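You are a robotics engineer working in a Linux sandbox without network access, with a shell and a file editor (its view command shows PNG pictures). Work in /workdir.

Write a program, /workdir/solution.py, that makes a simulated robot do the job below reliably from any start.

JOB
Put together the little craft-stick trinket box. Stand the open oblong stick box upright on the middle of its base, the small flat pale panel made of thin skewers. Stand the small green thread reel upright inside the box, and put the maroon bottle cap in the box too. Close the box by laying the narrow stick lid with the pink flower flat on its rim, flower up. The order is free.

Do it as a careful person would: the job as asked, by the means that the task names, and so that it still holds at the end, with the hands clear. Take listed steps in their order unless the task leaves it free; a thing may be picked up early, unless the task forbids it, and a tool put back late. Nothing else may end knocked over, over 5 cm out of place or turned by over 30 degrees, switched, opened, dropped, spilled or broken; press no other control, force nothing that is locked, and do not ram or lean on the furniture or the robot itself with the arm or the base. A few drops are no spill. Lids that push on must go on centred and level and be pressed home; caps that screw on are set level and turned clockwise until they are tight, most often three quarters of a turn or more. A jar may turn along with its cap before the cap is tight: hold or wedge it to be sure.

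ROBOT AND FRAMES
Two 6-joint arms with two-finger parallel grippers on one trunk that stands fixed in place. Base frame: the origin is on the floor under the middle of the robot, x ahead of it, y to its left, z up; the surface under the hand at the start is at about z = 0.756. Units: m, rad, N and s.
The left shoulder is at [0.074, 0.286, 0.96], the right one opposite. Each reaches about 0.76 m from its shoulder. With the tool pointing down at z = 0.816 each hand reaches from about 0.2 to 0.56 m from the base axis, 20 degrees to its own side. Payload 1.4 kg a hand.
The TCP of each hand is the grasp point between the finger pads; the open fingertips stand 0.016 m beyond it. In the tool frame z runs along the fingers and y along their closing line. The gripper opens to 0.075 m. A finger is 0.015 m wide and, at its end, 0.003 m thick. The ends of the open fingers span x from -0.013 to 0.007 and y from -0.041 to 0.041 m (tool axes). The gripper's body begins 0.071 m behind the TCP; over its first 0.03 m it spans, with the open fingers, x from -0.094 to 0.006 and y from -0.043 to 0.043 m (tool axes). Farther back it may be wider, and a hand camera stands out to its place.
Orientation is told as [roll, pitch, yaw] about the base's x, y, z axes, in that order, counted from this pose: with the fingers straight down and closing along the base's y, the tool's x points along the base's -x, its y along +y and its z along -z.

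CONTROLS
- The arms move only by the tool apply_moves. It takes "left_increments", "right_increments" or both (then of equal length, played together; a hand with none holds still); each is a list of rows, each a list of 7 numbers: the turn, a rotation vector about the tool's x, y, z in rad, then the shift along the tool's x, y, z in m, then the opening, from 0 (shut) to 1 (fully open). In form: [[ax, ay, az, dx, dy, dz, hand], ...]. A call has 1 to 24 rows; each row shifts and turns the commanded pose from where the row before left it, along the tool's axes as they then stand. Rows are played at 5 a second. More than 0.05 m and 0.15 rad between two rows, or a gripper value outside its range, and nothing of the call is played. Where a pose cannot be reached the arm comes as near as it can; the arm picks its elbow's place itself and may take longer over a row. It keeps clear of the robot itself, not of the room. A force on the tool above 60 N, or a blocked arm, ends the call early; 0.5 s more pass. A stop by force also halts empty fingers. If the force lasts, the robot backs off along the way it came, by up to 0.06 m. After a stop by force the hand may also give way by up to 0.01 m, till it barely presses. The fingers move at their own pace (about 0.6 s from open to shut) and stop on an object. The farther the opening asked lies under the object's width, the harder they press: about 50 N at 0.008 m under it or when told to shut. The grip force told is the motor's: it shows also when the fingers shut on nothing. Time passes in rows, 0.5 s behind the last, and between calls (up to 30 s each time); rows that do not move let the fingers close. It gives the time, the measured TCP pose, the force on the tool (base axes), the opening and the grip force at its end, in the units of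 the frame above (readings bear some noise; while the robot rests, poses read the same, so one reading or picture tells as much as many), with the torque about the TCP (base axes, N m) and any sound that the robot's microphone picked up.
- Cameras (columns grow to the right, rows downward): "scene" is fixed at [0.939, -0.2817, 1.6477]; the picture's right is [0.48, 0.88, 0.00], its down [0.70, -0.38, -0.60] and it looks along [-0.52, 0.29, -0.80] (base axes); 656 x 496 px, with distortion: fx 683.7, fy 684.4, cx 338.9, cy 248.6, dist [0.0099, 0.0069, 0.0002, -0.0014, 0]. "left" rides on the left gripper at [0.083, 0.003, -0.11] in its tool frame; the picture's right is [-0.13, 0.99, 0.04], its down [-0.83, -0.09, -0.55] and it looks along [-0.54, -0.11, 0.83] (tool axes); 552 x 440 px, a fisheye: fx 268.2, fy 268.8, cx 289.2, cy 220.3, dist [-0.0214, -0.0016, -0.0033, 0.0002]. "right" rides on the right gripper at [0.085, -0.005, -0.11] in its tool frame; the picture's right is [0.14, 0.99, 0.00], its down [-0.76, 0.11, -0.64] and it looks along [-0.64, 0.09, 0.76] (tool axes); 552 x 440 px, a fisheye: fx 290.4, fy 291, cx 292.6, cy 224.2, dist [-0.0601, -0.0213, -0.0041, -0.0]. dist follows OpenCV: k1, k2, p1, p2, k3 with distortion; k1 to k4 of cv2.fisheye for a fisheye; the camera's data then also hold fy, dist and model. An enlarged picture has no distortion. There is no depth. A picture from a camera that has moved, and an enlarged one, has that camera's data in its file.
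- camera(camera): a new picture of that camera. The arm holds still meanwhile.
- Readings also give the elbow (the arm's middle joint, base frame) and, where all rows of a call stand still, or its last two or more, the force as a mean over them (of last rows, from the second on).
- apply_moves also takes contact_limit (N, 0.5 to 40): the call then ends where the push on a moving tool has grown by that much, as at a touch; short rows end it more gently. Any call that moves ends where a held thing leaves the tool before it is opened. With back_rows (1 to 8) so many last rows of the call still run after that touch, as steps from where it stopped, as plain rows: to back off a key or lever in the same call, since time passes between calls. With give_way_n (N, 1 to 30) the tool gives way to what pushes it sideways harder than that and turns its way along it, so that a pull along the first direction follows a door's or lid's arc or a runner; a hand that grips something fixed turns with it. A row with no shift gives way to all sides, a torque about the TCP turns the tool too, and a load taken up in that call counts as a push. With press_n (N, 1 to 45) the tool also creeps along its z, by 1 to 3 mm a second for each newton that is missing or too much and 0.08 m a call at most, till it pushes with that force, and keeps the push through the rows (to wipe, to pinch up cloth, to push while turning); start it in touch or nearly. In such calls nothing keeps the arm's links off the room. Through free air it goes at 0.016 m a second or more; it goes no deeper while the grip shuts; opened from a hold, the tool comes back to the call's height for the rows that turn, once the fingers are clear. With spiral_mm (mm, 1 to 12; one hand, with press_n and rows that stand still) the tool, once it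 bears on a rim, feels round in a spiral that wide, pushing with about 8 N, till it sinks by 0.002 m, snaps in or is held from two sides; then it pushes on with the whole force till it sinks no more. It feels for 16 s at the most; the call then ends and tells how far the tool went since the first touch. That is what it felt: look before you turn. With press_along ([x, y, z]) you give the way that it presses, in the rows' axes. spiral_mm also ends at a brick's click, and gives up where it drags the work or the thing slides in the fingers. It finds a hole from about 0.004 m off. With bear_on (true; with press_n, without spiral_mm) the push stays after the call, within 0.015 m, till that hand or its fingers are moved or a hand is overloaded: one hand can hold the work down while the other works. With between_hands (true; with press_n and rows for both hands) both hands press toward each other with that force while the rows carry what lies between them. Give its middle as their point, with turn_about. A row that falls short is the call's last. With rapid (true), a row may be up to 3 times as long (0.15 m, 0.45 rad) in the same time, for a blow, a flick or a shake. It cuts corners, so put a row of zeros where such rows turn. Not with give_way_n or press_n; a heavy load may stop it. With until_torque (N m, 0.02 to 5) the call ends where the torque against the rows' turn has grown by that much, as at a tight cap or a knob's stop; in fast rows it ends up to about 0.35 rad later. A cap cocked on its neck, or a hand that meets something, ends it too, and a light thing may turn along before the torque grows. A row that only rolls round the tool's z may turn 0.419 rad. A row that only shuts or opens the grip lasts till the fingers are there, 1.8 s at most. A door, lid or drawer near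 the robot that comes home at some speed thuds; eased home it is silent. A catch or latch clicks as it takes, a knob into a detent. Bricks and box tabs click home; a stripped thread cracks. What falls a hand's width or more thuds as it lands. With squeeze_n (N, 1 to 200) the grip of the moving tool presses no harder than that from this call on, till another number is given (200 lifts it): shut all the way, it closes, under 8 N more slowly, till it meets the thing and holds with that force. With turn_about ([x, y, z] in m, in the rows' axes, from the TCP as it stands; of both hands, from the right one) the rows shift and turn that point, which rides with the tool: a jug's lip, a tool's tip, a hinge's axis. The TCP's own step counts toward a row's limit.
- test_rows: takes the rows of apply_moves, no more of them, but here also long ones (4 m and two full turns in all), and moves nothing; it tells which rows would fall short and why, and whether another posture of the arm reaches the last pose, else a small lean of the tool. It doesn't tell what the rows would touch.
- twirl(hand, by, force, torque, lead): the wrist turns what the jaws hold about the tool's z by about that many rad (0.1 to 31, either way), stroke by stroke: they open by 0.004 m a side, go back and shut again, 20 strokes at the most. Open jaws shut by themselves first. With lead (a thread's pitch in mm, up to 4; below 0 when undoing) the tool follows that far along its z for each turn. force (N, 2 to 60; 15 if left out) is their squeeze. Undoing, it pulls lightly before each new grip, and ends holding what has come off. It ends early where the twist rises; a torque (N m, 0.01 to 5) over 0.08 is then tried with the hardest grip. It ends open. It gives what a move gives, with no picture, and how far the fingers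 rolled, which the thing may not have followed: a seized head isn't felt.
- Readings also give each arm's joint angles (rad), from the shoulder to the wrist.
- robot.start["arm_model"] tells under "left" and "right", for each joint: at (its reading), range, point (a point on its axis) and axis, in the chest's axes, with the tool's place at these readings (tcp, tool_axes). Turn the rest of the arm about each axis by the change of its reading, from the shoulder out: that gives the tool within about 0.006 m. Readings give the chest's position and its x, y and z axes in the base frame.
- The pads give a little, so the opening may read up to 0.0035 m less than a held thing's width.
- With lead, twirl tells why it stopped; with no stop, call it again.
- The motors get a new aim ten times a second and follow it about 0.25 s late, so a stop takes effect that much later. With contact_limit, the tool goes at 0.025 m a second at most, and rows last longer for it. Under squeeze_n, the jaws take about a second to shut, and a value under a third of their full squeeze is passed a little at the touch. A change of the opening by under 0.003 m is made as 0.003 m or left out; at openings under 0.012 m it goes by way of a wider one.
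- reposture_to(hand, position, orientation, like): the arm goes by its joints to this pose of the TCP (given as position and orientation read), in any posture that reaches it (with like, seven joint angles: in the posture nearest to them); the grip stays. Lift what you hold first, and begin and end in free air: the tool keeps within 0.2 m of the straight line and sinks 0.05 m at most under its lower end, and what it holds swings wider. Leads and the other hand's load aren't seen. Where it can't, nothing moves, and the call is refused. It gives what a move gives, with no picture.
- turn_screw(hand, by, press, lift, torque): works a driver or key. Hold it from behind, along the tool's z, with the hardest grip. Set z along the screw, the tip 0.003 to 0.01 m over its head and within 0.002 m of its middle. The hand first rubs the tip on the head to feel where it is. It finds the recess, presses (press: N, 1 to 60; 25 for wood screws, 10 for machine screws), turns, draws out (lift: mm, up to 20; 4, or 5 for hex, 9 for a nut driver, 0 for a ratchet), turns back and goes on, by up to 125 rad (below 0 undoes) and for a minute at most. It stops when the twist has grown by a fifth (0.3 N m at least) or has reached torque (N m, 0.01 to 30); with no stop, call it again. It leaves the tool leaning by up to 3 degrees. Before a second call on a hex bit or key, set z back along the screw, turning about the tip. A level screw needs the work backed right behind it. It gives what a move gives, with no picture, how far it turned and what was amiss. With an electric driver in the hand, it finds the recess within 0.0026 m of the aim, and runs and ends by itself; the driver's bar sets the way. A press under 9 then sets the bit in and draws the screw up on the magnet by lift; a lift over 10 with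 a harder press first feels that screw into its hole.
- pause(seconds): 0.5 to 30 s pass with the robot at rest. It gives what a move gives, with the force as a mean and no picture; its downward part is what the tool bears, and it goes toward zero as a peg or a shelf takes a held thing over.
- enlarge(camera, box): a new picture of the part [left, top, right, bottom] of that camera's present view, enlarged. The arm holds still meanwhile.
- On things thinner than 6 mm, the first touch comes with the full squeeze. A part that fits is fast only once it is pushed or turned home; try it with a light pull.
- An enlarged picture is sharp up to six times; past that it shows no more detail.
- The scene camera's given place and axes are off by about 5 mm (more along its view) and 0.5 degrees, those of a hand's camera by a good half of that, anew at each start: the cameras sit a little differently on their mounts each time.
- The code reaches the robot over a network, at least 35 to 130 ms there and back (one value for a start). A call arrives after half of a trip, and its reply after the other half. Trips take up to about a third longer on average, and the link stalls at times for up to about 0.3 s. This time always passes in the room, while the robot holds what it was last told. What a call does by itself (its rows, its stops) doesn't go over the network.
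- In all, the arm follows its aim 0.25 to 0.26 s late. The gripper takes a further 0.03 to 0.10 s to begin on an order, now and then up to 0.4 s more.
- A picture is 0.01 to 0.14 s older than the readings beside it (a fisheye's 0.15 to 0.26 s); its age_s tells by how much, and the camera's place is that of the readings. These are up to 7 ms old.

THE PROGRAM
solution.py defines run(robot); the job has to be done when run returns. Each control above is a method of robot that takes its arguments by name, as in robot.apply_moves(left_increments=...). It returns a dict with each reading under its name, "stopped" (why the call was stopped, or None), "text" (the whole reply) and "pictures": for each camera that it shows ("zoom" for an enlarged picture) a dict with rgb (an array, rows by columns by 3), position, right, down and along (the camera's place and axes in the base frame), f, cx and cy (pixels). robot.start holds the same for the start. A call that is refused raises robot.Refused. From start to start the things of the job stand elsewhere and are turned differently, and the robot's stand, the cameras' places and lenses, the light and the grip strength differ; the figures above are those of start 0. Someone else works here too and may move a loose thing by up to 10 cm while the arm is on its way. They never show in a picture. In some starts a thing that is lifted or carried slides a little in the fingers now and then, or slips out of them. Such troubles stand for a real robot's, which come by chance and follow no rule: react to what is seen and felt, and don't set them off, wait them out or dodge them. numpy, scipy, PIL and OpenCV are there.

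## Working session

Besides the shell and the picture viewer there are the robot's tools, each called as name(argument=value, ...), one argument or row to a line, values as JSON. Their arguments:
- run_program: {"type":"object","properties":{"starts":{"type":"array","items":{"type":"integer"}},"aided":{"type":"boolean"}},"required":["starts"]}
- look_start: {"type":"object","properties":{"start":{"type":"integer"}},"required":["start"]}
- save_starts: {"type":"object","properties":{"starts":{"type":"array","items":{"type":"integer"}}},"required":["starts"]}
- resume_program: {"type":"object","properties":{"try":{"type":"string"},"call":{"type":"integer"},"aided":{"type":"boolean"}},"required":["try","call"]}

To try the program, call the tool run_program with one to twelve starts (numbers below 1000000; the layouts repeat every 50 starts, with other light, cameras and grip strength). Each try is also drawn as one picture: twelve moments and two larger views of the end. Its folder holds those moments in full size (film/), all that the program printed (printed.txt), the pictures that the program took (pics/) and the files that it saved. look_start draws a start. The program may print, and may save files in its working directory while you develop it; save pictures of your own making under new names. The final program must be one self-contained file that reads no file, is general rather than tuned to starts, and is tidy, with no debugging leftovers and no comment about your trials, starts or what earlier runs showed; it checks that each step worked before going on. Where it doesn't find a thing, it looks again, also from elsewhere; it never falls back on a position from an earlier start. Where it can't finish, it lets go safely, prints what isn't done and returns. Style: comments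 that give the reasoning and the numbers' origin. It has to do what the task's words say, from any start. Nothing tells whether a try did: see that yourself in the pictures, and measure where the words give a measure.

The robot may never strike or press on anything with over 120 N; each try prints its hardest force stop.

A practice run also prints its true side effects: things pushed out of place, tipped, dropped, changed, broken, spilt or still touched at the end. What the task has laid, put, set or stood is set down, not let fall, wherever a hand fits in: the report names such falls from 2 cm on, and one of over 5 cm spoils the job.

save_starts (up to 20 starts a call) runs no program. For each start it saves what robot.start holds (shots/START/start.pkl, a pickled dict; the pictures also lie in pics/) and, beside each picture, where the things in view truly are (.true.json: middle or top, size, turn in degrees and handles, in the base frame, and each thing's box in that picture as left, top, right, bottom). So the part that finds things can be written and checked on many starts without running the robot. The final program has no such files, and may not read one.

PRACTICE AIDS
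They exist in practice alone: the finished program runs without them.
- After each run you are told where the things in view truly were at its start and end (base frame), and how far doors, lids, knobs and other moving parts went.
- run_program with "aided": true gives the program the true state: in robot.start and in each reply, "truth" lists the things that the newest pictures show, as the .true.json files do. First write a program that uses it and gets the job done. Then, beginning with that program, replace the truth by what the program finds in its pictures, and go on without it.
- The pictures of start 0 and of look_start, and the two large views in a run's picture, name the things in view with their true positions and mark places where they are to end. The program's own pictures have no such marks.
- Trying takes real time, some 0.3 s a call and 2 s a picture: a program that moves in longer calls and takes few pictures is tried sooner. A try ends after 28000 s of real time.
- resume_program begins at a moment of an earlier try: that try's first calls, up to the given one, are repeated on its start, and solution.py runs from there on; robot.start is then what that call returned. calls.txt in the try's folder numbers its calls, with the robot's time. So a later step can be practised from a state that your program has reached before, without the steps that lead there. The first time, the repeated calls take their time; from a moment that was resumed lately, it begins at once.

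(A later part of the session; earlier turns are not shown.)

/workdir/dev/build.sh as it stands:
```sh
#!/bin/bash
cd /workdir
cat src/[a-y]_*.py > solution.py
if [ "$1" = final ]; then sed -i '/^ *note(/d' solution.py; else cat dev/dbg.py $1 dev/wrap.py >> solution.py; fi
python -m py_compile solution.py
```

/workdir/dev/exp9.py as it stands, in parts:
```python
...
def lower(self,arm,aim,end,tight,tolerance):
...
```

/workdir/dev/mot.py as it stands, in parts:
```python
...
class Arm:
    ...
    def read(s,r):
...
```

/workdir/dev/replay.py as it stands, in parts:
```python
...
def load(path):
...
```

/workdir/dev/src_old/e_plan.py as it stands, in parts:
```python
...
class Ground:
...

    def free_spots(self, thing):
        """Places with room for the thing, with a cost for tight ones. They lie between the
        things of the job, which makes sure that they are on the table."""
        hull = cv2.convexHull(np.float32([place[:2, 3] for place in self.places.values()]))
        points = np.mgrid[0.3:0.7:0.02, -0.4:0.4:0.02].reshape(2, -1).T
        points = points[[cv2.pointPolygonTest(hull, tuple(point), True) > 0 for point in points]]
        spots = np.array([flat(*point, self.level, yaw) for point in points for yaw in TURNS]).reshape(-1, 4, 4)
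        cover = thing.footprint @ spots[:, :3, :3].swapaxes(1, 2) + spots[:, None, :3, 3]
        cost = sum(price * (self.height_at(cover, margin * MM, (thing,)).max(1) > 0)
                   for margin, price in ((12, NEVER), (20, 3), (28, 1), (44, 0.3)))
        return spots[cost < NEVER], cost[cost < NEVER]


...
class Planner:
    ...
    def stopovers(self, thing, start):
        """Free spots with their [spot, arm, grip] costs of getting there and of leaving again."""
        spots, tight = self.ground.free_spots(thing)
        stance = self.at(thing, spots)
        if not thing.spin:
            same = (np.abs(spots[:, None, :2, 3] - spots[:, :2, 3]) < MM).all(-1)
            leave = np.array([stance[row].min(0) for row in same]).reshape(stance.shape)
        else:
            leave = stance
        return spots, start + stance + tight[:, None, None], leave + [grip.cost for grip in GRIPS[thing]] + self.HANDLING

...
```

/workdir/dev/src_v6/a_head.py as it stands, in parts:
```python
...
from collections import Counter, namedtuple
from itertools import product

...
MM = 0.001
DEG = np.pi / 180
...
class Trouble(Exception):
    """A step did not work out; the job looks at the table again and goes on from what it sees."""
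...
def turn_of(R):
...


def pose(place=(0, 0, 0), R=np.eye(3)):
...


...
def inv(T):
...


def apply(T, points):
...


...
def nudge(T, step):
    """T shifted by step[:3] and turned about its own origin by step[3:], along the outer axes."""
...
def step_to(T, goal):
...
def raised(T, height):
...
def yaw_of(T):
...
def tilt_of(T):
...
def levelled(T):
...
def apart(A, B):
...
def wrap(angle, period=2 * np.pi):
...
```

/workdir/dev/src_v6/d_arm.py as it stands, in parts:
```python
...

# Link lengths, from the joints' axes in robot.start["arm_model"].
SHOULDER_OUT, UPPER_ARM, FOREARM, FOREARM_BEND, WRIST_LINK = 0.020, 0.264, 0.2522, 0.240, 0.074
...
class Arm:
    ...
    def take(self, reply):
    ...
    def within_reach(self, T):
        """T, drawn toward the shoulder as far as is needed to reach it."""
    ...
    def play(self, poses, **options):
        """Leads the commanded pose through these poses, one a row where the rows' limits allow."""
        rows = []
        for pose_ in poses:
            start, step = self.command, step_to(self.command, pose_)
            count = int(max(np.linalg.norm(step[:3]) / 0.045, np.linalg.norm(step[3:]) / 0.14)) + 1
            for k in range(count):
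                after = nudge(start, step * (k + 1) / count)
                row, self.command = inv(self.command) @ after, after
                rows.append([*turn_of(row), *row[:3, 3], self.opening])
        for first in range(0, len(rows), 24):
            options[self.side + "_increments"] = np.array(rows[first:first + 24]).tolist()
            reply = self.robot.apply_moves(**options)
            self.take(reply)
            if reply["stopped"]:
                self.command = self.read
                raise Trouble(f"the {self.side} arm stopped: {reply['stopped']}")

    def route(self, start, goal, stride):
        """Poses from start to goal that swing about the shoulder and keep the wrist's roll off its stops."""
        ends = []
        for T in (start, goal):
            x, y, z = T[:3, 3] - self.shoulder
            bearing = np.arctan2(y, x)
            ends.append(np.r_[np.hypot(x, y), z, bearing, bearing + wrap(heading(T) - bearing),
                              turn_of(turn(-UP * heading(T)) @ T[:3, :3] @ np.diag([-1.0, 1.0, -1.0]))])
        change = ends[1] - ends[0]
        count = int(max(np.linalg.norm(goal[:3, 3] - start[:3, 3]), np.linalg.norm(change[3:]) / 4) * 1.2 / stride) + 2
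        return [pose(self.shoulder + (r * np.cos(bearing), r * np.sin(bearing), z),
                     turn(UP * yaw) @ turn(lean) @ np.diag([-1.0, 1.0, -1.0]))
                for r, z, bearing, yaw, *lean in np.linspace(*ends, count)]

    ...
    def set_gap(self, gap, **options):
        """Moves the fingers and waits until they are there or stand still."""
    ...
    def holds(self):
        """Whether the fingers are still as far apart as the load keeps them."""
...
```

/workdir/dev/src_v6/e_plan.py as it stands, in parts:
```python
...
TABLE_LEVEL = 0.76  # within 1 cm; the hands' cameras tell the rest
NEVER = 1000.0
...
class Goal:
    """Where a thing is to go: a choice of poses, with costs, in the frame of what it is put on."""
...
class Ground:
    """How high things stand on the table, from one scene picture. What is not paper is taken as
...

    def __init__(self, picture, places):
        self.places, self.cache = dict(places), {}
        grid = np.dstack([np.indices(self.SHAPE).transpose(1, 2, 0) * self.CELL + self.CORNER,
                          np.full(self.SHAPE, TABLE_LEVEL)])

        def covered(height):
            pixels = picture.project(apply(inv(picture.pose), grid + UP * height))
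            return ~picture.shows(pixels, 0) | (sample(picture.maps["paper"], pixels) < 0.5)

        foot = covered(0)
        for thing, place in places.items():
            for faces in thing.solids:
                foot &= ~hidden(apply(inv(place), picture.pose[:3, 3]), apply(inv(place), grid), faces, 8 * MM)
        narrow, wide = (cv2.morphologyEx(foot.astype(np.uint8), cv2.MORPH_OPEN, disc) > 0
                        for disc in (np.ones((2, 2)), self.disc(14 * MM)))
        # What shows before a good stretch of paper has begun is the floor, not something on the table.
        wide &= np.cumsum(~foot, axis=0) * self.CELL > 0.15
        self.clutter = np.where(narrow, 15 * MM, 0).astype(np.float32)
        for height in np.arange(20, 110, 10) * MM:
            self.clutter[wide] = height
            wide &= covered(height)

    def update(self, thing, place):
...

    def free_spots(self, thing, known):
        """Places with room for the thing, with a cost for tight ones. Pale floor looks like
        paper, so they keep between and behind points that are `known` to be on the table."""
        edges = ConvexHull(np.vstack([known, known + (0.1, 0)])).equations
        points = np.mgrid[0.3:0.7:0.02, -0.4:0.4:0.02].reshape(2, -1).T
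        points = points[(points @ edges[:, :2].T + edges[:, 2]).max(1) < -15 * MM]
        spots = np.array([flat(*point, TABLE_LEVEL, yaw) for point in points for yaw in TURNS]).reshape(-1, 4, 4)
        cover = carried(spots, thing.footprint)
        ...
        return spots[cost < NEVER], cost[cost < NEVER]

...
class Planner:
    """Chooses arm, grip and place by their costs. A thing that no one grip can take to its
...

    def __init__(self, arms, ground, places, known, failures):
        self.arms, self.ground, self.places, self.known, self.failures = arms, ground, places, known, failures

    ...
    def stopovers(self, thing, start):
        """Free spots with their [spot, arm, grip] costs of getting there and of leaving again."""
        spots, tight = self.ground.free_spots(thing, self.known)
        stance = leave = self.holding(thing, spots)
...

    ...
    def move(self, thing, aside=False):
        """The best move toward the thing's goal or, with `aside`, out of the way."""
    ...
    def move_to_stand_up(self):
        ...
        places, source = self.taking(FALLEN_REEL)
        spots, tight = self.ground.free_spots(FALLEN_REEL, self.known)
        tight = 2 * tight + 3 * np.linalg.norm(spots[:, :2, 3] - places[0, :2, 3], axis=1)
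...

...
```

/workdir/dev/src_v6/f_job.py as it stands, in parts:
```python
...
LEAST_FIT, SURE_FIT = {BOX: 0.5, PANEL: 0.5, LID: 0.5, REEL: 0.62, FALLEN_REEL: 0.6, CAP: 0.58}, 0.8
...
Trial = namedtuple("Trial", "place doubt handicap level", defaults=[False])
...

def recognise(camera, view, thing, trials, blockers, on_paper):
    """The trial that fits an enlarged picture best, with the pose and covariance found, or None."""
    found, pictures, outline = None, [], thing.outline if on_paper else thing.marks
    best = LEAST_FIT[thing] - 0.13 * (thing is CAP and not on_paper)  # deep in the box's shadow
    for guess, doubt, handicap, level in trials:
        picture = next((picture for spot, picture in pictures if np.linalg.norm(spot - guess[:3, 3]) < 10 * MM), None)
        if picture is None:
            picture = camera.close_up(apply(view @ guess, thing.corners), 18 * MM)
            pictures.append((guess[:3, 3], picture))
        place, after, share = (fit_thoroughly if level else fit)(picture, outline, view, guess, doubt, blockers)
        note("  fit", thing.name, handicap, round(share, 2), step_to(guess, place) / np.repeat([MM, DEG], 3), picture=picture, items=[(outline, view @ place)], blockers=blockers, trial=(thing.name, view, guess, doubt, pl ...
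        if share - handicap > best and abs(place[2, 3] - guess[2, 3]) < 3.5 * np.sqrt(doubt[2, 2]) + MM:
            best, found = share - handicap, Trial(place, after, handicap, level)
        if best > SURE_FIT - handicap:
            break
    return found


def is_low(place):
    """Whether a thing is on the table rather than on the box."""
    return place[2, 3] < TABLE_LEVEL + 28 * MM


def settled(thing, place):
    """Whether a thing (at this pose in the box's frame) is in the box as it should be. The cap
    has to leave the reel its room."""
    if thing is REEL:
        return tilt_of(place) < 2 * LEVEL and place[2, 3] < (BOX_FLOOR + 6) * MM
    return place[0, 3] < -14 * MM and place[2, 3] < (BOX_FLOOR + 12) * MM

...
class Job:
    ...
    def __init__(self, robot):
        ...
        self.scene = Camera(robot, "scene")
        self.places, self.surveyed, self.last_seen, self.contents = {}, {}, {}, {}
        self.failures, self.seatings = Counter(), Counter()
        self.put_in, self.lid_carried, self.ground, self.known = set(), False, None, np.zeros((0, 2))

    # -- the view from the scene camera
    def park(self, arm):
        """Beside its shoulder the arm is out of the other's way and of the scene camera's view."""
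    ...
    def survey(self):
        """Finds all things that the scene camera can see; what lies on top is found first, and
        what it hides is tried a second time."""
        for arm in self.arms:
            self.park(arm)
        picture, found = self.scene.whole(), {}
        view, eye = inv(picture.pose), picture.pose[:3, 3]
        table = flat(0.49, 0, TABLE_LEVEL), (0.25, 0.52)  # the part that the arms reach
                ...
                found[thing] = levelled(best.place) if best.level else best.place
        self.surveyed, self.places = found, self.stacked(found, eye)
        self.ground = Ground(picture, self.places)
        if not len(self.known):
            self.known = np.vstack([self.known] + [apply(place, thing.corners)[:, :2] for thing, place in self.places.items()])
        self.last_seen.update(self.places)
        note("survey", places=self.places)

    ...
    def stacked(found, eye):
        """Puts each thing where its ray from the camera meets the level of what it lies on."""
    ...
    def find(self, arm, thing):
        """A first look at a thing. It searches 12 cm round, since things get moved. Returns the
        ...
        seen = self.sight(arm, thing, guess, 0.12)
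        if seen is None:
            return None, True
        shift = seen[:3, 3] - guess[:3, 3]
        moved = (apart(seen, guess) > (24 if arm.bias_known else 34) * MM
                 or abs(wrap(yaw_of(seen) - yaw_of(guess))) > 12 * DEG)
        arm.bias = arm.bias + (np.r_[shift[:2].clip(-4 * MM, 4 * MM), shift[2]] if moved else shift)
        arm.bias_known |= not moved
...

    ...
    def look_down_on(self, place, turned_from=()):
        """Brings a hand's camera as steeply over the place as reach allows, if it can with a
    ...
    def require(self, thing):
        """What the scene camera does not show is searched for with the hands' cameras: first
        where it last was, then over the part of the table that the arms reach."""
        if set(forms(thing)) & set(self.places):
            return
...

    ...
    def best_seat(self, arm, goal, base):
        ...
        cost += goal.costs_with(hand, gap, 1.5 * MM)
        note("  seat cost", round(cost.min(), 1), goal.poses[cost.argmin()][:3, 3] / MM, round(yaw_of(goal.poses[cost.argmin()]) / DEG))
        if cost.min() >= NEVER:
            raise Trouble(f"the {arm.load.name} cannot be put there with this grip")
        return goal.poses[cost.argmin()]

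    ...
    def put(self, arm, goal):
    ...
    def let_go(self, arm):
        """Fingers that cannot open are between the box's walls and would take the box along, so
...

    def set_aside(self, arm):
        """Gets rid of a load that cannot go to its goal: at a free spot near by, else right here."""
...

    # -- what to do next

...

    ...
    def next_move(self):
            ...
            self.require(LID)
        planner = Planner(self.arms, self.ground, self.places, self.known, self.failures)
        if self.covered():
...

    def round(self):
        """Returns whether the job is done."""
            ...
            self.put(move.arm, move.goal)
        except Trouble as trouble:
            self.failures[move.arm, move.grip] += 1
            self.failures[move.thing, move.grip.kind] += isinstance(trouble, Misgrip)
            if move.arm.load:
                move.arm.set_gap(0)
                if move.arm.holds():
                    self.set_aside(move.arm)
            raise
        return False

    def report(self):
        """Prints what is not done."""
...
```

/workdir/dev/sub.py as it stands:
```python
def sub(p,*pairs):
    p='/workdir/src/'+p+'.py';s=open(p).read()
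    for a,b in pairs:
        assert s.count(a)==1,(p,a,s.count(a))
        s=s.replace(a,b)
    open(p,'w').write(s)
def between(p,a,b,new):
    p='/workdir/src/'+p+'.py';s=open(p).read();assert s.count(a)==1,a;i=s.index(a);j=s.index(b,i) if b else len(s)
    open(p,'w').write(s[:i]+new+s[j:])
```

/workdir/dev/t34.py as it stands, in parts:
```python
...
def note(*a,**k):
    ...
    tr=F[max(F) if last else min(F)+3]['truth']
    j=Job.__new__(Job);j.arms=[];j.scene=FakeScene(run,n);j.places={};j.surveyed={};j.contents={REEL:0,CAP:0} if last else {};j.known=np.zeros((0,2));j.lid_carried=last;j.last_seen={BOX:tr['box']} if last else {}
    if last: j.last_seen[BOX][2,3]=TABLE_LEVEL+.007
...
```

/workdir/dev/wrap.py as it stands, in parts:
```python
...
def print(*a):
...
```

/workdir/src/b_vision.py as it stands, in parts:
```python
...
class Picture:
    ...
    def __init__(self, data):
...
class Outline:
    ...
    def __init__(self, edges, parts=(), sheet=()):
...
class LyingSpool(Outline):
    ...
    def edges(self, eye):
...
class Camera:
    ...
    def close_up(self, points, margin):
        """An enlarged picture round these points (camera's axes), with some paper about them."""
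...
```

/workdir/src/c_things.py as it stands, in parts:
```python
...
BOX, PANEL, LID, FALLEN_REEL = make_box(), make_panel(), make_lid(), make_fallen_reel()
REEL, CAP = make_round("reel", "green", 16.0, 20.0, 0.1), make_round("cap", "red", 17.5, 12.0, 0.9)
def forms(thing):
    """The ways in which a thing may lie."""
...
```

```bash
cd /workdir && python - <<'E'
exec(open('/workdir/dev/sub.py').read())
between('d_arm','''        rows = []
        for pose_ in poses:''','    def route','''        path = [self.command]
        for goal in poses:
            start, step = path[-1], step_to(path[-1], goal)
            count = int(max(np.linalg.norm(step[:3]) / ROW_SHIFT, np.linalg.norm(step[3:]) / ROW_TURN)) + 1
            path += [nudge(start, step * (k + 1) / count) for k in range(count)]
        for first in range(0, len(path) - 1, ROWS_A_CALL):
            part = path[first:first + ROWS_A_CALL + 1]
            rows = [inv(before) @ after for before, after in zip(part, part[1:])]
            options[self.side + "_increments"] = [np.r_[turn_of(row), row[:3, 3], self.opening].tolist() for row in rows]
            reply = self.robot.apply_moves(**options)
            self.take(reply)
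            self.command = self.read if reply["stopped"] else part[-1]
            if reply["stopped"]:
                raise Trouble(f"the {self.side} arm stopped: {reply['stopped']}")

''')
sub('d_arm',('''# Link lengths, from''','''ROW_SHIFT, ROW_TURN, ROWS_A_CALL = 0.045, 0.14, 24  # just within what apply_moves takes
# Link lengths, from'''))
between('f_job','def recognise','def is_low','''def recognise(camera, view, thing, trials, blockers, on_paper):
    """The trial that fits an enlarged picture best, with the pose and covariance found, or None."""
    found, level_trial, pictures, outline = None, None, [], thing.outline if on_paper else thing.marks
    best = LEAST_FIT[thing] - 0.13 * (thing is CAP and not on_paper)  # deep in the box's shadow

    def attempt(guess, doubt, handicap, level):
        nonlocal best, found
        picture = next((shot for spot, shot in pictures if np.linalg.norm(spot - guess[:3, 3]) < 10 * MM), None)
        if picture is None:
            picture = camera.close_up(apply(view @ guess, thing.corners), 18 * MM)
            pictures.append((guess[:3, 3], picture))
        place, after, share = (fit_thoroughly if level else fit)(picture, outline, view, guess, doubt, blockers)
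        note("  fit", thing.name, handicap, round(share, 2), step_to(guess, place) / np.repeat([MM, DEG], 3), picture=picture, items=[(outline, view @ place)], blockers=blockers, trial=(thing.name, view, guess, doubt, place))
        if share - handicap > best and abs(place[2, 3] - guess[2, 3]) < 3.5 * np.sqrt(doubt[2, 2]) + MM:
            best, found = share - handicap, Trial(place, after, handicap, level)

    for trial in trials:
        attempt(*trial)
        level_trial = trial if trial.level else level_trial
        if best > SURE_FIT - trial.handicap:
            break
    if found and level_trial and tilt_of(found.place) > DEG and not found.level:
        # A slanted trial may have won only because its freedom led it to the right edges.
        middle = pose(outline.far.mean(0))
        attempt(levelled(found.place @ middle) @ inv(middle), level_trial.doubt, 0, True)
    return found


''')
sub('f_job',('''        self.places, self.surveyed, self.last_seen, self.contents = {}, {}, {}, {}
        self.failures, self.seatings = Counter(), Counter()
        self.put_in, self.lid_carried, self.ground, self.known = set(), False, None, np.zeros((0, 2))
''','''        self.places, self.surveyed, self.first_seen, self.last_seen = {}, {}, {}, {}
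        self.contents, self.put_in = {}, set()  # poses in the box's frame, and what should be there
        self.failures, self.seatings, self.misses = Counter(), Counter(), Counter()
        self.lid_carried, self.ground = False, None
'''),('''        for arm in self.arms:
            self.park(arm)
        picture, found''','''        for arm in self.arms:
            self.unload(arm)
            self.park(arm)
        picture, found'''),
('''        self.surveyed, self.places = found, self.stacked(found, eye)
        self.ground = Ground(picture, self.places)
        if not len(self.known):
            self.known = np.vstack([self.known] + [apply(place, thing.corners)[:, :2] for thing, place in self.places.items()])
        self.last_seen.update(self.places)
''','''        self.misses = Counter({thing: count for thing, count in self.misses.items() if thing in found
                               and thing in self.surveyed and apart(found[thing], self.surveyed[thing]) < 5 * MM})
        # Where a hand has twice failed to see a thing that seems not to move, the nearer view is right.
        self.places = self.stacked({thing: place for thing, place in found.items() if self.misses[thing] < 2}, eye)
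        self.surveyed, self.first_seen = found, {**self.places, **self.first_seen}
        self.last_seen.update(self.places)
        self.ground = Ground(picture, self.places, self.first_seen)
'''),
('''        if seen is None:
            return None, True
        shift = seen[:3, 3] - guess[:3, 3]
        moved = (apart(seen, guess) > (24 if arm.bias_known else 34) * MM
                 or abs(wrap(yaw_of(seen) - yaw_of(guess))) > 12 * DEG)
''','''        usual = ((24 if arm.bias_known else 34) + 15 * min(self.misses[thing], 1)) * MM
        moved = seen is None or apart(seen, guess) > usual or abs(wrap(yaw_of(seen) - yaw_of(guess))) > 12 * DEG
        self.misses[thing] += int(moved)
        if seen is None:
            return None, moved
        shift = seen[:3, 3] - guess[:3, 3]
'''),
('''        planner = Planner(self.arms, self.ground, self.places, self.known, self.failures)''','''        planner = Planner(self.arms, self.ground, self.places, self.failures)'''),
('''            if move.arm.load:
                move.arm.set_gap(0)
                if move.arm.holds():
                    self.set_aside(move.arm)
''',''),
('''        except Trouble as trouble:
            print(f"Looking again, since {trouble}.")
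        except (Stuck, robot.Refused) as reason:
            print(f"Giving up, since {reason}.")
            break
    job.survey()
    job.report()''','''        except (Trouble, robot.Refused) as trouble:
            print(f"Looking again, since {trouble}.")
        except Stuck as reason:
            print(f"Giving up, since {reason}.")
            break
    try:
        job.survey()  # which first empties the hands and parks them
    except (Trouble, robot.Refused) as trouble:
        print(f"The hands are not parked, since {trouble}.")
    job.report()'''))
between('f_job','    def set_aside','    # -- what to do next','''    def unload(self, arm):
        """Sets down a load that did not get to its goal: at a free spot near by, else right here."""
        if arm.load:
            arm.set_gap(0)
        if arm.holds():
            spots, tight = self.ground.free_spots(arm.load)
            here = (pose(-arm.bias) @ arm.tool @ arm.held)[:2, 3]
            with suppress(Trouble):
                self.put(arm, Goal(None, spots, tight + 10 * np.linalg.norm(spots[:, :2, 3] - here, axis=1)))
        if arm.holds():
            down = arm.within_reach(raised(arm.tool, TABLE_LEVEL + arm.bias[2] - (arm.tool @ arm.held)[2, 3]))
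            with suppress(Trouble):
                self.lower(arm, lambda height: down, -25 * MM, 10 * MM, 5 * MM)
            self.let_go(arm)

''')
sub('f_job',('''        note("  seat cost", round(cost.min(), 1), goal.poses[cost.argmin()][:3, 3] / MM, round(yaw_of(goal.poses[cost.argmin()]) / DEG))
        if cost.min() >= NEVER:
            raise Trouble(f"the {arm.load.name} cannot be put there with this grip")
''','''        if cost.min(initial=NEVER) >= NEVER:
            raise Trouble(f"the {arm.load.name} cannot be put there with this grip")
        note("  seat cost", round(cost.min(), 1), goal.poses[cost.argmin()][:3, 3] / MM, round(yaw_of(goal.poses[cost.argmin()]) / DEG))
'''))
sub('a_head',('from itertools','from contextlib import suppress\nfrom itertools'))
sub('e_plan',('''    def __init__(self, picture, places):
        self.places, self.cache = dict(places), {}''','''    def __init__(self, picture, places, first_places):
        self.places, self.first_places, self.cache = dict(places), first_places, {}'''),
('''    def free_spots(self, thing, known):
        """Places with room for the thing, with a cost for tight ones. Pale floor looks like
        paper, so they keep between and behind points that are `known` to be on the table."""
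''','''    def free_spots(self, thing):
        """Places with room for the thing, with a cost for tight ones. Pale floor looks like
        paper, so they keep between and behind the places where the things first lay."""
        known = np.vstack([apply(place, other.corners)[:, :2]
                           for other, place in {**self.places, **self.first_places}.items()])
'''),
('''    def __init__(self, arms, ground, places, known, failures):
        self.arms, self.ground, self.places, self.known, self.failures = arms, ground, places, known, failures''','''    def __init__(self, arms, ground, places, failures):
        self.arms, self.ground, self.places, self.failures = arms, ground, places, failures'''),
('free_spots(thing, self.known)','free_spots(thing)'),('free_spots(FALLEN_REEL, self.known)','free_spots(FALLEN_REEL)'))
E
grep -n "known\b" src/*.py | grep -v bias_known; sed -i 's/j.known=np.zeros((0,2))/j.first_seen={};j.misses=Counter()/' dev/t34.py; python dev/t34.py last 027_start12 027_start9; dev/build.sh; cat dev/exp9.py; cat dev/brief.py dev/endstate.py
```

```text
src/e_plan.py:195:        known = np.vstack([apply(place, other.corners)[:, :2]
src/e_plan.py:197:        edges = ConvexHull(np.vstack([known, known + (0.1, 0)])).equations
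027_start12 bl lid FALSE y-0 t0 true 0.99 false 0 [ 1.9 -0.6] [ 0.8 -6.4] 3s
027_start9 bl lid y-1 t19 true 0.81 false 0.49 [15.6 -4.7] [11.5 -6. ] 4s
# dev only: lets one thing go on purpose near its goal, to try the recoveries
_lower=Job.lower;_run0=run;DROP={}
def lower(self,arm,aim,end,tight,tolerance):
    if arm.load is DROP.get('thing') and arm.load and end>-0.01:
        DROP.pop('thing');g=DROP['rng'];a=g.uniform(0,6.28) if arm.load is not LID or not SEED else yaw_of(arm.tool@arm.held)+g.choice([0,0,3.14,3.14,1.57,-1.57])+g.normal()*.15;r=g.uniform(*{REEL:(16,30),CAP:(10,30),LID:(12,40),BOX:(15,45)}[arm.load])*MM
        arm.glide([arm.within_reach(pose((k*r*np.cos(a),k*r*np.sin(a),0))@arm.tool) for k in (.5,1)]);arm.set_gap(arm.gap+14*MM)
        note('PRINT Looking DROP',arm.load.name);arm.load=None;arm.rise(.02,.04)
        raise Trouble('dropped on purpose')
    return _lower(self,arm,aim,end,tight,tolerance)
Job.lower=lower
def run(robot):
    DROP['rng']=np.random.default_rng(int(abs(robot.start['left_position'][0])*1e5)+SEED);DROP['thing']=WHICH[DROP['rng'].integers(len(WHICH))]
    _run0(robot)
import sys,glob,re,os
for a in sys.argv[1:]:
  for d in sorted(glob.glob(f'/workdir/runs/{a}*'),key=lambda d:int(d.split('start')[-1])):
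    out=[]
    for l in open(d+'/log.txt'):
        n=l[1:].split(' ')[0]
        m=re.search(r'MOVE (.*?) to (\w*).* (left|right) lean (\d+) gap (\S+) cost (\S+)',l)
        if m: out.append(f'{n}:{m[1]}>{m[2][:1] or "s"} {m[3][0].upper()}{m[4]} c{m[6]}')
        elif 'PRINT' in l and 'on purpose' not in l: out.append(f'!{n} '+re.sub(r'.*(PRINT (Looking (again, since )?)?|hand\): )','',l.strip())[:48].upper())
    print(os.path.basename(d)[9:]+':',' | '.join(out))
import sys,glob,re,numpy as np
# true end state from the last survey lines of aided logs
for d in sorted(glob.glob(f'/workdir/runs/{sys.argv[1]}*'),key=lambda s:int(s.split('start')[1])):
    T={};first={}
    for l in open(d+'/log.txt'):
        m=re.search(r'survey (\w+) \| true \[([^\]]*)\] yaw (-?\d+) tilt (\w+)',l)
        if m: T[m[1]]=(np.array(m[2].split(),float),float(m[3]),m[4]);first.setdefault(m[1],T[m[1]])
    def rel(a,b):
        v=T[a][0]-T[b][0];y=np.radians(T[b][1]);return f'{a}/{b} {v[0]*np.cos(y)+v[1]*np.sin(y):5.1f} {-v[0]*np.sin(y)+v[1]*np.cos(y):5.1f} z{v[2]:.0f} yaw{(T[a][1]-T[b][1]+90)%180-90:4.0f} t{T[a][2]}'
    try: print(d.split('start')[1],rel('box','panel'),'|',rel('lid','box'),'| panel moved',round(float(np.linalg.norm(T['panel'][0]-first['panel'][0]))))
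    except KeyError as e: print(d,'missing',e)
```

```bash
cd /workdir && python - <<'E'
exec(open('/workdir/dev/sub.py').read())
sub('f_job',('''        # Where a hand has twice failed to see a thing that seems not to move, the nearer view is right.
        self.places = self.stacked({thing: place for thing, place in found.items() if self.misses[thing] < 2}, eye)
        self.surveyed, self.first_seen = found, {**self.places, **self.first_seen}
''','''        self.surveyed, self.places = found, self.stacked(found, eye)
        self.first_seen = {**self.places, **self.first_seen}
'''),
('''        self.misses = Counter({thing''','''        # That a hand missed a thing is explained if it has been moved.
        self.misses = Counter({thing'''),
('self.misses[thing] += int(moved)','self.misses[thing] = self.misses[thing] + 1 if moved else 0'),
('''        where it last was, then over the part of the table that the arms reach."""
''','''        where it last was, then over the part of the table that the arms reach. The same goes
        for what it shows in a place where the hands keep missing it, even from right above."""
        for form in forms(thing):
            arm = self.misses[form] > 1 and self.look_down_on(self.places[form])
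            if arm and self.find(arm, form)[1]:
                del self.places[form], self.surveyed[form]
'''))
E
dev/build.sh
```

```text
(no output)
```

run_program(
  starts=[102,111,112,113,114,115,116,117,118,119,120,121],
  aided=true,
)

```text
start 102: the program ran to its end; ended at 374 s after 454 calls; force stops 0; side effects: none; picture: runs/033_start102/film.png
truly, at the start (base frame, m): stick box middle [0.508, -0.21, 0.79], turned -155.0 degrees; middle of the skewer panel, across the skewers top [0.521, -0.023, 0.775], turned -154.0 degrees; green thread reel middle [0.582, 0.158, 0.778], turned 87.0 degrees; stick box top [0.506, -0.208, 0.777], turned -151.0 degrees; maroon bottle cap middle [0.354, 0.205, 0.774], turned -97.0 degrees; flower lid middle [0.38, -0.126, 0.781], turned 126.0 degrees; peg lever middle [0.436, 0.154, 0.779], turned to -0.0 degrees (shut 0.0, open 16.0); clamping peg middle [0.436, 0.161, 0.771], turned -90.0 degrees; skewer panel middle [0.521, -0.023, 0.771], turned -154.0 degrees
truly, at the end (base frame, m): stick box middle [0.513, -0.024, 0.797], turned 109.0 degrees; middle of the skewer panel, across the skewers top [0.52, -0.022, 0.775], turned -154.0 degrees; green thread reel middle [0.508, -0.005, 0.794], turned 15.0 degrees; stick box top [0.516, -0.023, 0.784], turned 113.0 degrees; maroon bottle cap middle [0.526, -0.041, 0.79], turned -152.0 degrees; flower lid middle [0.516, -0.022, 0.833], turned 116.0 degrees; cotton rag middle [0.508, 0.664, 0.769], its own corners [[0.349, 0.783, 0.769], [0.384, 0.525, 0.77], [0.648, 0.554, 0.768], [0.614, 0.811, 0.77]], 100% lying open
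truly, parts that move: peg lever turns from 0 (shut) to 16 (open) degrees: -0 at the start, -0 to -0 on the way, -0 at the end
The trinket box is put together.

start 111: the program ran to its end; ended at 374 s after 489 calls; force stops 0; side effects: none; picture: runs/033_start111/film.png
truly, at the start (base frame, m): stick box middle [0.574, -0.125, 0.78], turned -34.0 degrees; middle of the skewer panel, across the skewers top [0.524, 0.106, 0.765], turned 38.0 degrees; green thread reel middle [0.566, 0.31, 0.767], turned 74.0 degrees; stick box top [0.573, -0.127, 0.767], turned -30.0 degrees; maroon bottle cap middle [0.479, 0.264, 0.763], turned -140.0 degrees; flower lid middle [0.436, -0.099, 0.77], turned 150.0 degrees; peg lever middle [0.424, 0.165, 0.768], turned to -0.0 degrees (shut 0.0, open 16.0); clamping peg middle [0.423, 0.172, 0.761], turned -83.0 degrees; skewer panel middle [0.524, 0.106, 0.761], turned 38.0 degrees
truly, at the end (base frame, m): stick box middle [0.525, 0.106, 0.787], turned 121.0 degrees; middle of the skewer panel, across the skewers top [0.523, 0.106, 0.765], turned 38.0 degrees; green thread reel middle [0.517, 0.123, 0.784], turned 19.0 degrees; stick box top [0.527, 0.107, 0.774], turned 126.0 degrees; maroon bottle cap middle [0.539, 0.093, 0.78], turned -101.0 degrees; flower lid middle [0.524, 0.11, 0.823], turned 133.0 degrees; cotton rag middle [0.431, 0.745, 0.758], its own corners [[0.26, 0.845, 0.759], [0.324, 0.593, 0.76], [0.583, 0.651, 0.758], [0.52, 0.903, 0.76]], 100% lying open
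truly, parts that move: peg lever turns from 0 (shut) to 16 (open) degrees: -0 at the start, -0 to -0 on the way, -0 at the end
The trinket box is put together.

start 112: the program ran to its end; ended at 984 s after 1168 calls; force stops 0; side effects: none; picture: runs/033_start112/film.png
truly, at the start (base frame, m): stick box middle [0.519, -0.016, 0.792], turned 49.0 degrees; middle of the skewer panel, across the skewers top [0.528, 0.133, 0.777], turned -94.0 degrees; green thread reel middle [0.479, 0.33, 0.78], turned -138.0 degrees; stick box top [0.522, -0.018, 0.779], turned 53.0 degrees; maroon bottle cap middle [0.336, 0.381, 0.776], turned -70.0 degrees; flower lid middle [0.403, 0.019, 0.783], turned -83.0 degrees; peg lever middle [0.41, 0.212, 0.781], turned to -0.0 degrees (shut 0.0, open 16.0); clamping peg middle [0.409, 0.218, 0.773], turned -85.0 degrees; skewer panel middle [0.528, 0.133, 0.773], turned -94.0 degrees
truly, at the end (base frame, m): stick box middle [0.528, 0.129, 0.799], turned 171.0 degrees; maroon bottle cap middle [0.547, 0.134, 0.792], turned -40.0 degrees; flower lid middle [0.528, 0.131, 0.835], turned -179.0 degrees; peg lever middle [0.41, 0.211, 0.781], turned to -0.0 degrees (shut 0.0, open 16.0); clamping peg middle [0.41, 0.218, 0.773], turned -86.0 degrees; skewer panel middle [0.527, 0.133, 0.773], turned -94.0 degrees; pen stand with a star middle [0.704, 0.168, 0.812], turned -53.0 degrees; braided stick pot middle [0.798, 0.232, 0.897], turned -71.0 degrees; square stick pot middle [0.789, 0.074, 0.793], turned -130.0 degrees; turf offcut middle [0.713, 0.506, 0.773], turned -85.0 degrees; olive lattice basket middle [0.848, 0.199, 0.867], turned -103.0 degrees
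truly, parts that move: peg lever turns from 0 (shut) to 16 (open) degrees: -0 at the start, -0 to -0 on the way, -0 at the end
The trinket box is put together.

start 113: the program ran to its end; ended at 306 s after 364 calls; force stops 0; side effects: none; picture: runs/033_start113/film.png
truly, at the start (base frame, m): stick box middle [0.494, -0.257, 0.777], turned -66.0 degrees; middle of the skewer panel, across the skewers top [0.515, -0.118, 0.762], turned -105.0 degrees; green thread reel middle [0.529, 0.025, 0.765], turned 61.0 degrees; stick box top [0.492, -0.258, 0.764], turned -61.0 degrees; maroon bottle cap middle [0.522, 0.09, 0.761], turned -72.0 degrees; flower lid middle [0.347, -0.308, 0.768], turned -139.0 degrees; peg lever middle [0.475, -0.005, 0.765], turned to -0.0 degrees (shut 0.0, open 16.0); clamping peg middle [0.476, 0.001, 0.758], turned -95.0 degrees; skewer panel middle [0.515, -0.118, 0.758], turned -105.0 degrees; wood chip middle [0.639, -0.335, 0.833], turned -120.0 degrees
truly, at the end (base frame, m): stick box middle [0.512, -0.122, 0.784], turned 159.0 degrees; green thread reel middle [0.493, -0.115, 0.781], turned 26.0 degrees; stick box top [0.512, -0.12, 0.771], turned 163.0 degrees; maroon bottle cap middle [0.526, -0.127, 0.777], turned -82.0 degrees; flower lid middle [0.51, -0.117, 0.82], turned 168.0 degrees; cotton rag middle [0.503, 0.649, 0.755], its own corners [[0.356, 0.782, 0.756], [0.366, 0.522, 0.757], [0.632, 0.526, 0.755], [0.623, 0.785, 0.757]], 100% lying open
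truly, parts that move: peg lever turns from 0 (shut) to 16 (open) degrees: -0 at the start, -0 to -0 on the way, -0 at the end
The trinket box is put together.

start 114: the program ran to its end; ended at 281 s after 382 calls; force stops 0; side effects: none; picture: runs/033_start114/film.png
truly, at the start (base frame, m): stick box middle [0.471, -0.307, 0.777], turned 139.0 degrees; middle of the skewer panel, across the skewers top [0.506, -0.139, 0.762], turned -179.0 degrees; green thread reel middle [0.483, 0.121, 0.764], turned 84.0 degrees; stick box top [0.472, -0.305, 0.764], turned 143.0 degrees; maroon bottle cap middle [0.423, 0.147, 0.76], turned 127.0 degrees; flower lid middle [0.386, -0.157, 0.768], turned -97.0 degrees; peg lever middle [0.409, -0.025, 0.765], turned to -0.0 degrees (shut 0.0, open 16.0); clamping peg middle [0.409, -0.018, 0.758], turned -94.0 degrees; skewer panel middle [0.506, -0.139, 0.758], turned -179.0 degrees; wood chip middle [0.724, -0.36, 0.832], turned -119.0 degrees
truly, at the end (base frame, m): stick box middle [0.513, -0.134, 0.784], turned -98.0 degrees; middle of the skewer panel, across the skewers top [0.506, -0.139, 0.762], turned -179.0 degrees; green thread reel middle [0.509, -0.154, 0.781], turned 127.0 degrees; stick box top [0.51, -0.134, 0.771], turned -94.0 degrees; maroon bottle cap middle [0.513, -0.114, 0.777], turned -148.0 degrees; flower lid middle [0.509, -0.136, 0.82], turned -90.0 degrees; cotton rag middle [0.565, 0.62, 0.755], its own corners [[0.415, 0.75, 0.756], [0.431, 0.49, 0.757], [0.696, 0.5, 0.755], [0.681, 0.759, 0.757]], 100% lying open
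truly, parts that move: peg lever turns from 0 (shut) to 16 (open) degrees: -0 at the start, -0 to -0 on the way, -0 at the end
The trinket box is put together.

start 115: the program ran to its end; ended at 354 s after 450 calls; force stops 0; side effects: none; picture: runs/033_start115/film.png
truly, at the start (base frame, m): stick box middle [0.549, -0.16, 0.776], turned -108.0 degrees; middle of the skewer panel, across the skewers top [0.562, 0.001, 0.76], turned -111.0 degrees; green thread reel middle [0.499, 0.163, 0.763], turned -6.0 degrees; stick box top [0.547, -0.159, 0.762], turned -104.0 degrees; maroon bottle cap middle [0.373, 0.124, 0.759], turned 142.0 degrees; flower lid middle [0.377, -0.192, 0.766], turned 72.0 degrees; peg lever middle [0.423, 0.103, 0.764], turned to -0.0 degrees (shut 0.0, open 16.0); clamping peg middle [0.423, 0.11, 0.757], turned -89.0 degrees; skewer panel middle [0.562, 0.001, 0.757], turned -111.0 degrees
truly, at the end (base frame, m): stick box middle [0.563, 0.0, 0.783], turned 152.0 degrees; middle of the skewer panel, across the skewers top [0.562, 0.001, 0.76], turned -111.0 degrees; green thread reel middle [0.547, 0.009, 0.779], turned -31.0 degrees; stick box top [0.564, 0.003, 0.769], turned 156.0 degrees; maroon bottle cap middle [0.581, -0.004, 0.775], turned 174.0 degrees; flower lid middle [0.563, 0.005, 0.819], turned 163.0 degrees
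truly, parts that move: peg lever turns from 0 (shut) to 16 (open) degrees: -0 at the start, -0 to -0 on the way, -0 at the end
The trinket box is put together.

start 116: the program ran to its end; ended at 381 s after 426 calls; force stops 0; side effects: none; picture: runs/033_start116/film.png
truly, at the start (base frame, m): stick box middle [0.531, -0.303, 0.78], turned -14.0 degrees; middle of the skewer panel, across the skewers top [0.555, -0.103, 0.765], turned -100.0 degrees; green thread reel middle [0.514, 0.051, 0.767], turned 107.0 degrees; stick box top [0.531, -0.305, 0.767], turned -10.0 degrees; maroon bottle cap middle [0.541, 0.179, 0.763], turned -28.0 degrees; flower lid middle [0.377, -0.298, 0.771], turned 179.0 degrees; peg lever middle [0.453, 0.022, 0.768], turned to -0.0 degrees (shut 0.0, open 16.0); clamping peg middle [0.454, 0.028, 0.761], turned -95.0 degrees; skewer panel middle [0.555, -0.103, 0.761], turned -100.0 degrees
truly, at the end (base frame, m): stick box middle [0.551, -0.106, 0.787], turned 164.0 degrees; green thread reel middle [0.529, -0.099, 0.784], turned 81.0 degrees; stick box top [0.551, -0.104, 0.774], turned 168.0 degrees; maroon bottle cap middle [0.572, -0.107, 0.78], turned -118.0 degrees; flower lid middle [0.55, -0.103, 0.823], turned 172.0 degrees; cotton rag middle [0.525, 0.672, 0.758], its own corners [[0.377, 0.804, 0.759], [0.389, 0.544, 0.76], [0.654, 0.55, 0.758], [0.643, 0.809, 0.76]], 100% lying open
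truly, parts that move: peg lever turns from 0 (shut) to 16 (open) degrees: -0 at the start, -0 to -0 on the way, -0 at the end
The trinket box is put together.

start 117: the program ran to its end; ended at 324 s after 393 calls; force stops 0; side effects: none; picture: runs/033_start117/film.png
truly, at the start (base frame, m): stick box middle [0.569, -0.139, 0.792], turned 109.0 degrees; middle of the skewer panel, across the skewers top [0.418, 0.014, 0.776], turned -155.0 degrees; green thread reel middle [0.488, 0.15, 0.779], turned 127.0 degrees; stick box top [0.572, -0.138, 0.778], turned 113.0 degrees; maroon bottle cap middle [0.37, 0.236, 0.775], turned 3.0 degrees; flower lid middle [0.428, -0.151, 0.782], turned -160.0 degrees; skewer panel middle [0.418, 0.014, 0.773], turned -155.0 degrees; peg lever middle [0.448, 0.131, 0.78], turned to -0.0 degrees (shut 0.0, open 16.0); clamping peg middle [0.448, 0.137, 0.773], turned -87.0 degrees
truly, at the end (base frame, m): stick box middle [0.413, 0.017, 0.799], turned 108.0 degrees; middle of the skewer panel, across the skewers top [0.418, 0.014, 0.776], turned -155.0 degrees; green thread reel middle [0.407, 0.038, 0.795], turned 56.0 degrees; stick box top [0.416, 0.018, 0.785], turned 112.0 degrees; maroon bottle cap middle [0.423, 0.0, 0.791], turned -17.0 degrees; flower lid middle [0.419, 0.021, 0.834], turned 118.0 degrees; cotton rag middle [0.486, 0.728, 0.77], its own corners [[0.321, 0.838, 0.771], [0.37, 0.582, 0.771], [0.632, 0.626, 0.77], [0.584, 0.881, 0.771]], 100% lying open
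truly, parts that move: peg lever turns from 0 (shut) to 16 (open) degrees: -0 at the start, -0 to -0 on the way, -0 at the end
The trinket box is put together.

start 118: the program ran to its end; ended at 507 s after 607 calls; force stops 0; side effects: none; picture: runs/033_start118/film.png
truly, at the start (base frame, m): stick box middle [0.498, -0.254, 0.779], turned 159.0 degrees; middle of the skewer panel, across the skewers top [0.579, 0.001, 0.764], turned 91.0 degrees; green thread reel middle [0.575, 0.193, 0.767], turned -16.0 degrees; stick box top [0.499, -0.251, 0.766], turned 164.0 degrees; maroon bottle cap middle [0.375, 0.202, 0.763], turned -54.0 degrees; flower lid middle [0.438, -0.126, 0.77], turned -18.0 degrees; peg lever middle [0.446, 0.107, 0.767], turned to -0.0 degrees (shut 0.0, open 16.0); clamping peg middle [0.446, 0.114, 0.76], turned -88.0 degrees; skewer panel middle [0.579, 0.001, 0.76], turned 91.0 degrees
truly, at the end (base frame, m): stick box middle [0.58, -0.001, 0.786], turned 174.0 degrees; middle of the skewer panel, across the skewers top [0.58, 0.0, 0.764], turned 91.0 degrees; green thread reel middle [0.56, 0.005, 0.783], turned -13.0 degrees; stick box top [0.58, 0.002, 0.773], turned 179.0 degrees; maroon bottle cap middle [0.599, -0.001, 0.779], turned -171.0 degrees; flower lid middle [0.574, 0.006, 0.822], turned -179.0 degrees
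truly, parts that move: peg lever turns from 0 (shut) to 16 (open) degrees: -0 at the start, -0 to -0 on the way, -0 at the end
The trinket box is put together.

start 119: the program ran to its end; ended at 363 s after 440 calls; force stops 0; side effects: none; picture: runs/033_start119/film.png
truly, at the start (base frame, m): stick box middle [0.473, -0.152, 0.78], turned -21.0 degrees; middle of the skewer panel, across the skewers top [0.523, 0.16, 0.764], turned -15.0 degrees; green thread reel middle [0.4, 0.302, 0.767], turned -80.0 degrees; stick box top [0.472, -0.155, 0.766], turned -16.0 degrees; maroon bottle cap middle [0.366, 0.365, 0.763], turned 132.0 degrees; flower lid middle [0.407, -0.037, 0.77], turned -139.0 degrees; peg lever middle [0.434, 0.201, 0.768], turned to -0.0 degrees (shut 0.0, open 16.0); clamping peg middle [0.433, 0.208, 0.76], turned -85.0 degrees; skewer panel middle [0.523, 0.16, 0.761], turned -15.0 degrees
truly, at the end (base frame, m): stick box middle [0.524, 0.156, 0.787], turned -110.0 degrees; middle of the skewer panel, across the skewers top [0.523, 0.16, 0.764], turned -15.0 degrees; green thread reel middle [0.515, 0.136, 0.783], turned -7.0 degrees; stick box top [0.522, 0.157, 0.773], turned -106.0 degrees; maroon bottle cap middle [0.529, 0.175, 0.779], turned -114.0 degrees; flower lid middle [0.522, 0.154, 0.822], turned -100.0 degrees; cotton rag middle [0.459, 0.713, 0.758], its own corners [[0.29, 0.817, 0.759], [0.349, 0.563, 0.759], [0.609, 0.616, 0.758], [0.551, 0.869, 0.759]], 100% lying open
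truly, parts that move: peg lever turns from 0 (shut) to 16 (open) degrees: -0 at the start, -0 to -0 on the way, -0 at the end
The trinket box is put together.

start 120: the program ran to its end; ended at 354 s after 490 calls; force stops 0; side effects: none; picture: runs/033_start120/film.png
truly, at the start (base frame, m): stick box middle [0.604, -0.273, 0.776], turned -163.0 degrees; middle of the skewer panel, across the skewers top [0.626, -0.085, 0.76], turned -40.0 degrees; green thread reel middle [0.511, -0.033, 0.763], turned 1.0 degrees; stick box top [0.603, -0.27, 0.762], turned -159.0 degrees; maroon bottle cap middle [0.59, 0.078, 0.759], turned -74.0 degrees; flower lid middle [0.492, -0.249, 0.766], turned 81.0 degrees; peg lever middle [0.449, -0.018, 0.764], turned to -0.0 degrees (shut 0.0, open 16.0); clamping peg middle [0.449, -0.011, 0.757], turned -87.0 degrees; skewer panel middle [0.626, -0.085, 0.757], turned -40.0 degrees
truly, at the end (base frame, m): stick box middle [0.631, -0.083, 0.783], turned -136.0 degrees; middle of the skewer panel, across the skewers top [0.626, -0.085, 0.76], turned -40.0 degrees; green thread reel middle [0.614, -0.097, 0.779], turned 52.0 degrees; stick box top [0.629, -0.081, 0.769], turned -132.0 degrees; maroon bottle cap middle [0.642, -0.068, 0.775], turned -94.0 degrees; flower lid middle [0.629, -0.083, 0.819], turned 53.0 degrees
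truly, parts that move: peg lever turns from 0 (shut) to 16 (open) degrees: -0 at the start, -0 to -0 on the way, -0 at the end
The trinket box is put together.

start 121: the program ran to its end; ended at 293 s after 355 calls; force stops 0; side effects: none; picture: runs/033_start121/film.png
truly, at the start (base frame, m): stick box middle [0.553, -0.316, 0.792], turned 65.0 degrees; middle of the skewer panel, across the skewers top [0.502, -0.088, 0.777], turned 80.0 degrees; green thread reel middle [0.448, 0.121, 0.78], turned 24.0 degrees; stick box top [0.556, -0.317, 0.779], turned 69.0 degrees; maroon bottle cap middle [0.527, 0.288, 0.776], turned 171.0 degrees; flower lid middle [0.367, -0.226, 0.783], turned 0.0 degrees; peg lever middle [0.467, 0.018, 0.78], turned to -0.0 degrees (shut 0.0, open 16.0); clamping peg middle [0.468, 0.024, 0.773], turned -94.0 degrees; skewer panel middle [0.502, -0.088, 0.773], turned 80.0 degrees
truly, at the end (base frame, m): stick box middle [0.497, -0.091, 0.799], turned 165.0 degrees; green thread reel middle [0.476, -0.085, 0.796], turned -51.0 degrees; stick box top [0.498, -0.089, 0.786], turned 169.0 degrees; maroon bottle cap middle [0.518, -0.093, 0.792], turned 107.0 degrees; flower lid middle [0.497, -0.087, 0.835], turned 174.0 degrees; cotton rag middle [0.533, 0.669, 0.77], its own corners [[0.384, 0.8, 0.771], [0.398, 0.54, 0.772], [0.663, 0.547, 0.77], [0.65, 0.807, 0.772]], 100% lying open
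truly, parts that move: peg lever turns from 0 (shut) to 16 (open) degrees: -0 at the start, -0 to -0 on the way, -0 at the end
The trinket box is put together.
```

```bash
cd /workdir && python dev/brief.py 033; python dev/endstate.py 033
```

```text
102: 8:box>p R20 c12.3 | !36 THE BOX CANNOT BE PUT THERE WITH THIS GRIP. | 75:box>p R30 c11.3 | 156:cap>b R30 c4.1 | 266:reel>b L30 c3.9 | 375:lid>b R30 c3.6 | !454 THE TRINKET BOX IS PUT TOGETHER.
111: 9:box>s R30 c12.8 | 68:cap>b L20 c2.8 | 188:reel>b L20 c3.6 | 306:box>p L20 c2.5 | 402:lid>b L30 c4.4 | !489 THE TRINKET BOX IS PUT TOGETHER.
112: 175:box>s L30 c23.3 | 310:cap>b L20 c2.5 | !323 THE CAP IS NO LONGER THERE. | 402:cap>b L20 c2.9 | 563:box>p L20 c6.4 | 718:reel>b L20 c3.6 | 850:box>p L30 c3.7 | 950:box>p L20 c3.0 | 1055:lid>b L20 c2.5 | !1168 THE TRINKET BOX IS PUT TOGETHER.
113: 9:box>p R10 c11.9 | 78:cap>b R35 c4.4 | 171:reel>b R30 c4.3 | 291:lid>b R0 c3.0 | !364 THE TRINKET BOX IS PUT TOGETHER.
114: 8:cap>b R30 c3.5 | 120:reel>b R30 c4.9 | 220:box>p R10 c2.5 | 305:lid>b R20 c2.5 | !382 THE TRINKET BOX IS PUT TOGETHER.
115: 8:box>s R20 c12.1 | 70:cap>b R20 c2.7 | 166:reel>b L20 c3.6 | 275:box>p L30 c2.8 | 369:lid>b R30 c3.2 | !450 THE TRINKET BOX IS PUT TOGETHER.
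116: 9:box>s R0 c14.2 | 70:cap>b L30 c3.7 | 190:reel>b R30 c3.9 | 288:box>p R30 c2.7 | 356:lid>b R20 c4.0 | !426 THE TRINKET BOX IS PUT TOGETHER.
117: 8:box>p R30 c9.3 | !13 THE BOX IS NOT WHERE IT WAS. | 24:box>p R30 c9.7 | 88:cap>b L20 c2.5 | 197:reel>b L20 c3.6 | 300:lid>b R20 c2.5 | !393 THE TRINKET BOX IS PUT TOGETHER.
118: 8:box>s R10 c12.9 | 63:cap>b L20 c2.5 | 200:reel>b L20 c3.6 | 327:box>p L30 c3.7 | 415:lid>b L35 c6.3 | !428 THE LID IS NO LONGER THERE. | 454:lid>s R10 c7.1 | 538:lid>b L35 c4.7 | !607 THE TRINKET BOX IS PUT TOGETHER.
119: 9:box>p L35 c11.3 | !15 THE BOX IS NOT WHERE IT WAS. | 25:box>s R30 c11.9 | 91:cap>b L20 c2.5 | 196:reel>b L20 c3.6 | 296:box>p L10 c2.7 | 369:lid>b L20 c2.5 | !440 THE TRINKET BOX IS PUT TOGETHER.
120: 9:cap>s L30 c7.8 | !19 THE CAP IS NO LONGER THERE. | 30:cap>b R35 c4.2 | 143:reel>b R20 c3.6 | 242:box>p R30 c3.5 | 334:lid>b R30 c6.1 | !373 THE HELD THING LEFT THE TOOL; THE COMMANDED POSE | !374 THE HELD THING LEFT THE TOOL; THE COMMANDED POSE | 401:lid>b R35 c6.2 | !490 THE TRINKET BOX IS PUT TOGETHER.
121: 8:box>p R20 c11.1 | 66:cap>b L35 c5.1 | 164:reel>b R30 c4.0 | 271:lid>b R10 c2.9 | !355 THE TRINKET BOX IS PUT TOGETHER.
102 box/panel  -2.1  -5.5 z7 yaw   0 t0 | lid/box  -1.9   0.2 z45 yaw  -2 t0 | panel moved 1
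111 box/panel   0.4  -4.6 z7 yaw   0 t0 | lid/box   1.1   2.2 z46 yaw   3 t0 | panel moved 1
112 box/panel  -0.9  -2.3 z7 yaw   2 t0 | lid/box  -2.4   1.7 z45 yaw   1 t0 | panel moved 0
113 box/panel  -3.0  -3.2 z7 yaw   1 t0 | lid/box   0.8  -0.5 z45 yaw   0 t0 | panel moved 0
114 box/panel  -3.9   3.8 z7 yaw  -2 t0 | lid/box  -0.3  -0.1 z46 yaw  -1 t0 | panel moved 0
115 box/panel  -0.1   1.2 z7 yaw   0 t0 | lid/box  -0.6  -0.9 z45 yaw   2 t0 | panel moved 0
116 box/panel  -4.6  -2.2 z7 yaw   1 t0 | lid/box  -1.0   1.0 z46 yaw  -1 t0 | panel moved 0
117 box/panel  -6.0  -1.8 z7 yaw  -1 t0 | lid/box  -1.1  -3.3 z45 yaw   1 t0 | panel moved 0
118 box/panel   1.5  -1.9 z7 yaw  -1 t0 | lid/box   3.8  -2.9 z45 yaw  -2 t0 | panel moved 1
119 box/panel  -5.1  -0.6 z7 yaw   1 t0 | lid/box  -0.2   2.3 z45 yaw   1 t0 | panel moved 0
120 box/panel   3.5  -0.6 z7 yaw   1 t0 | lid/box   1.0  -0.5 z45 yaw   0 t0 | panel moved 0
121 box/panel   5.7   1.3 z7 yaw   2 t0 | lid/box  -1.8  -0.3 z45 yaw   0 t0 | panel moved 0
```

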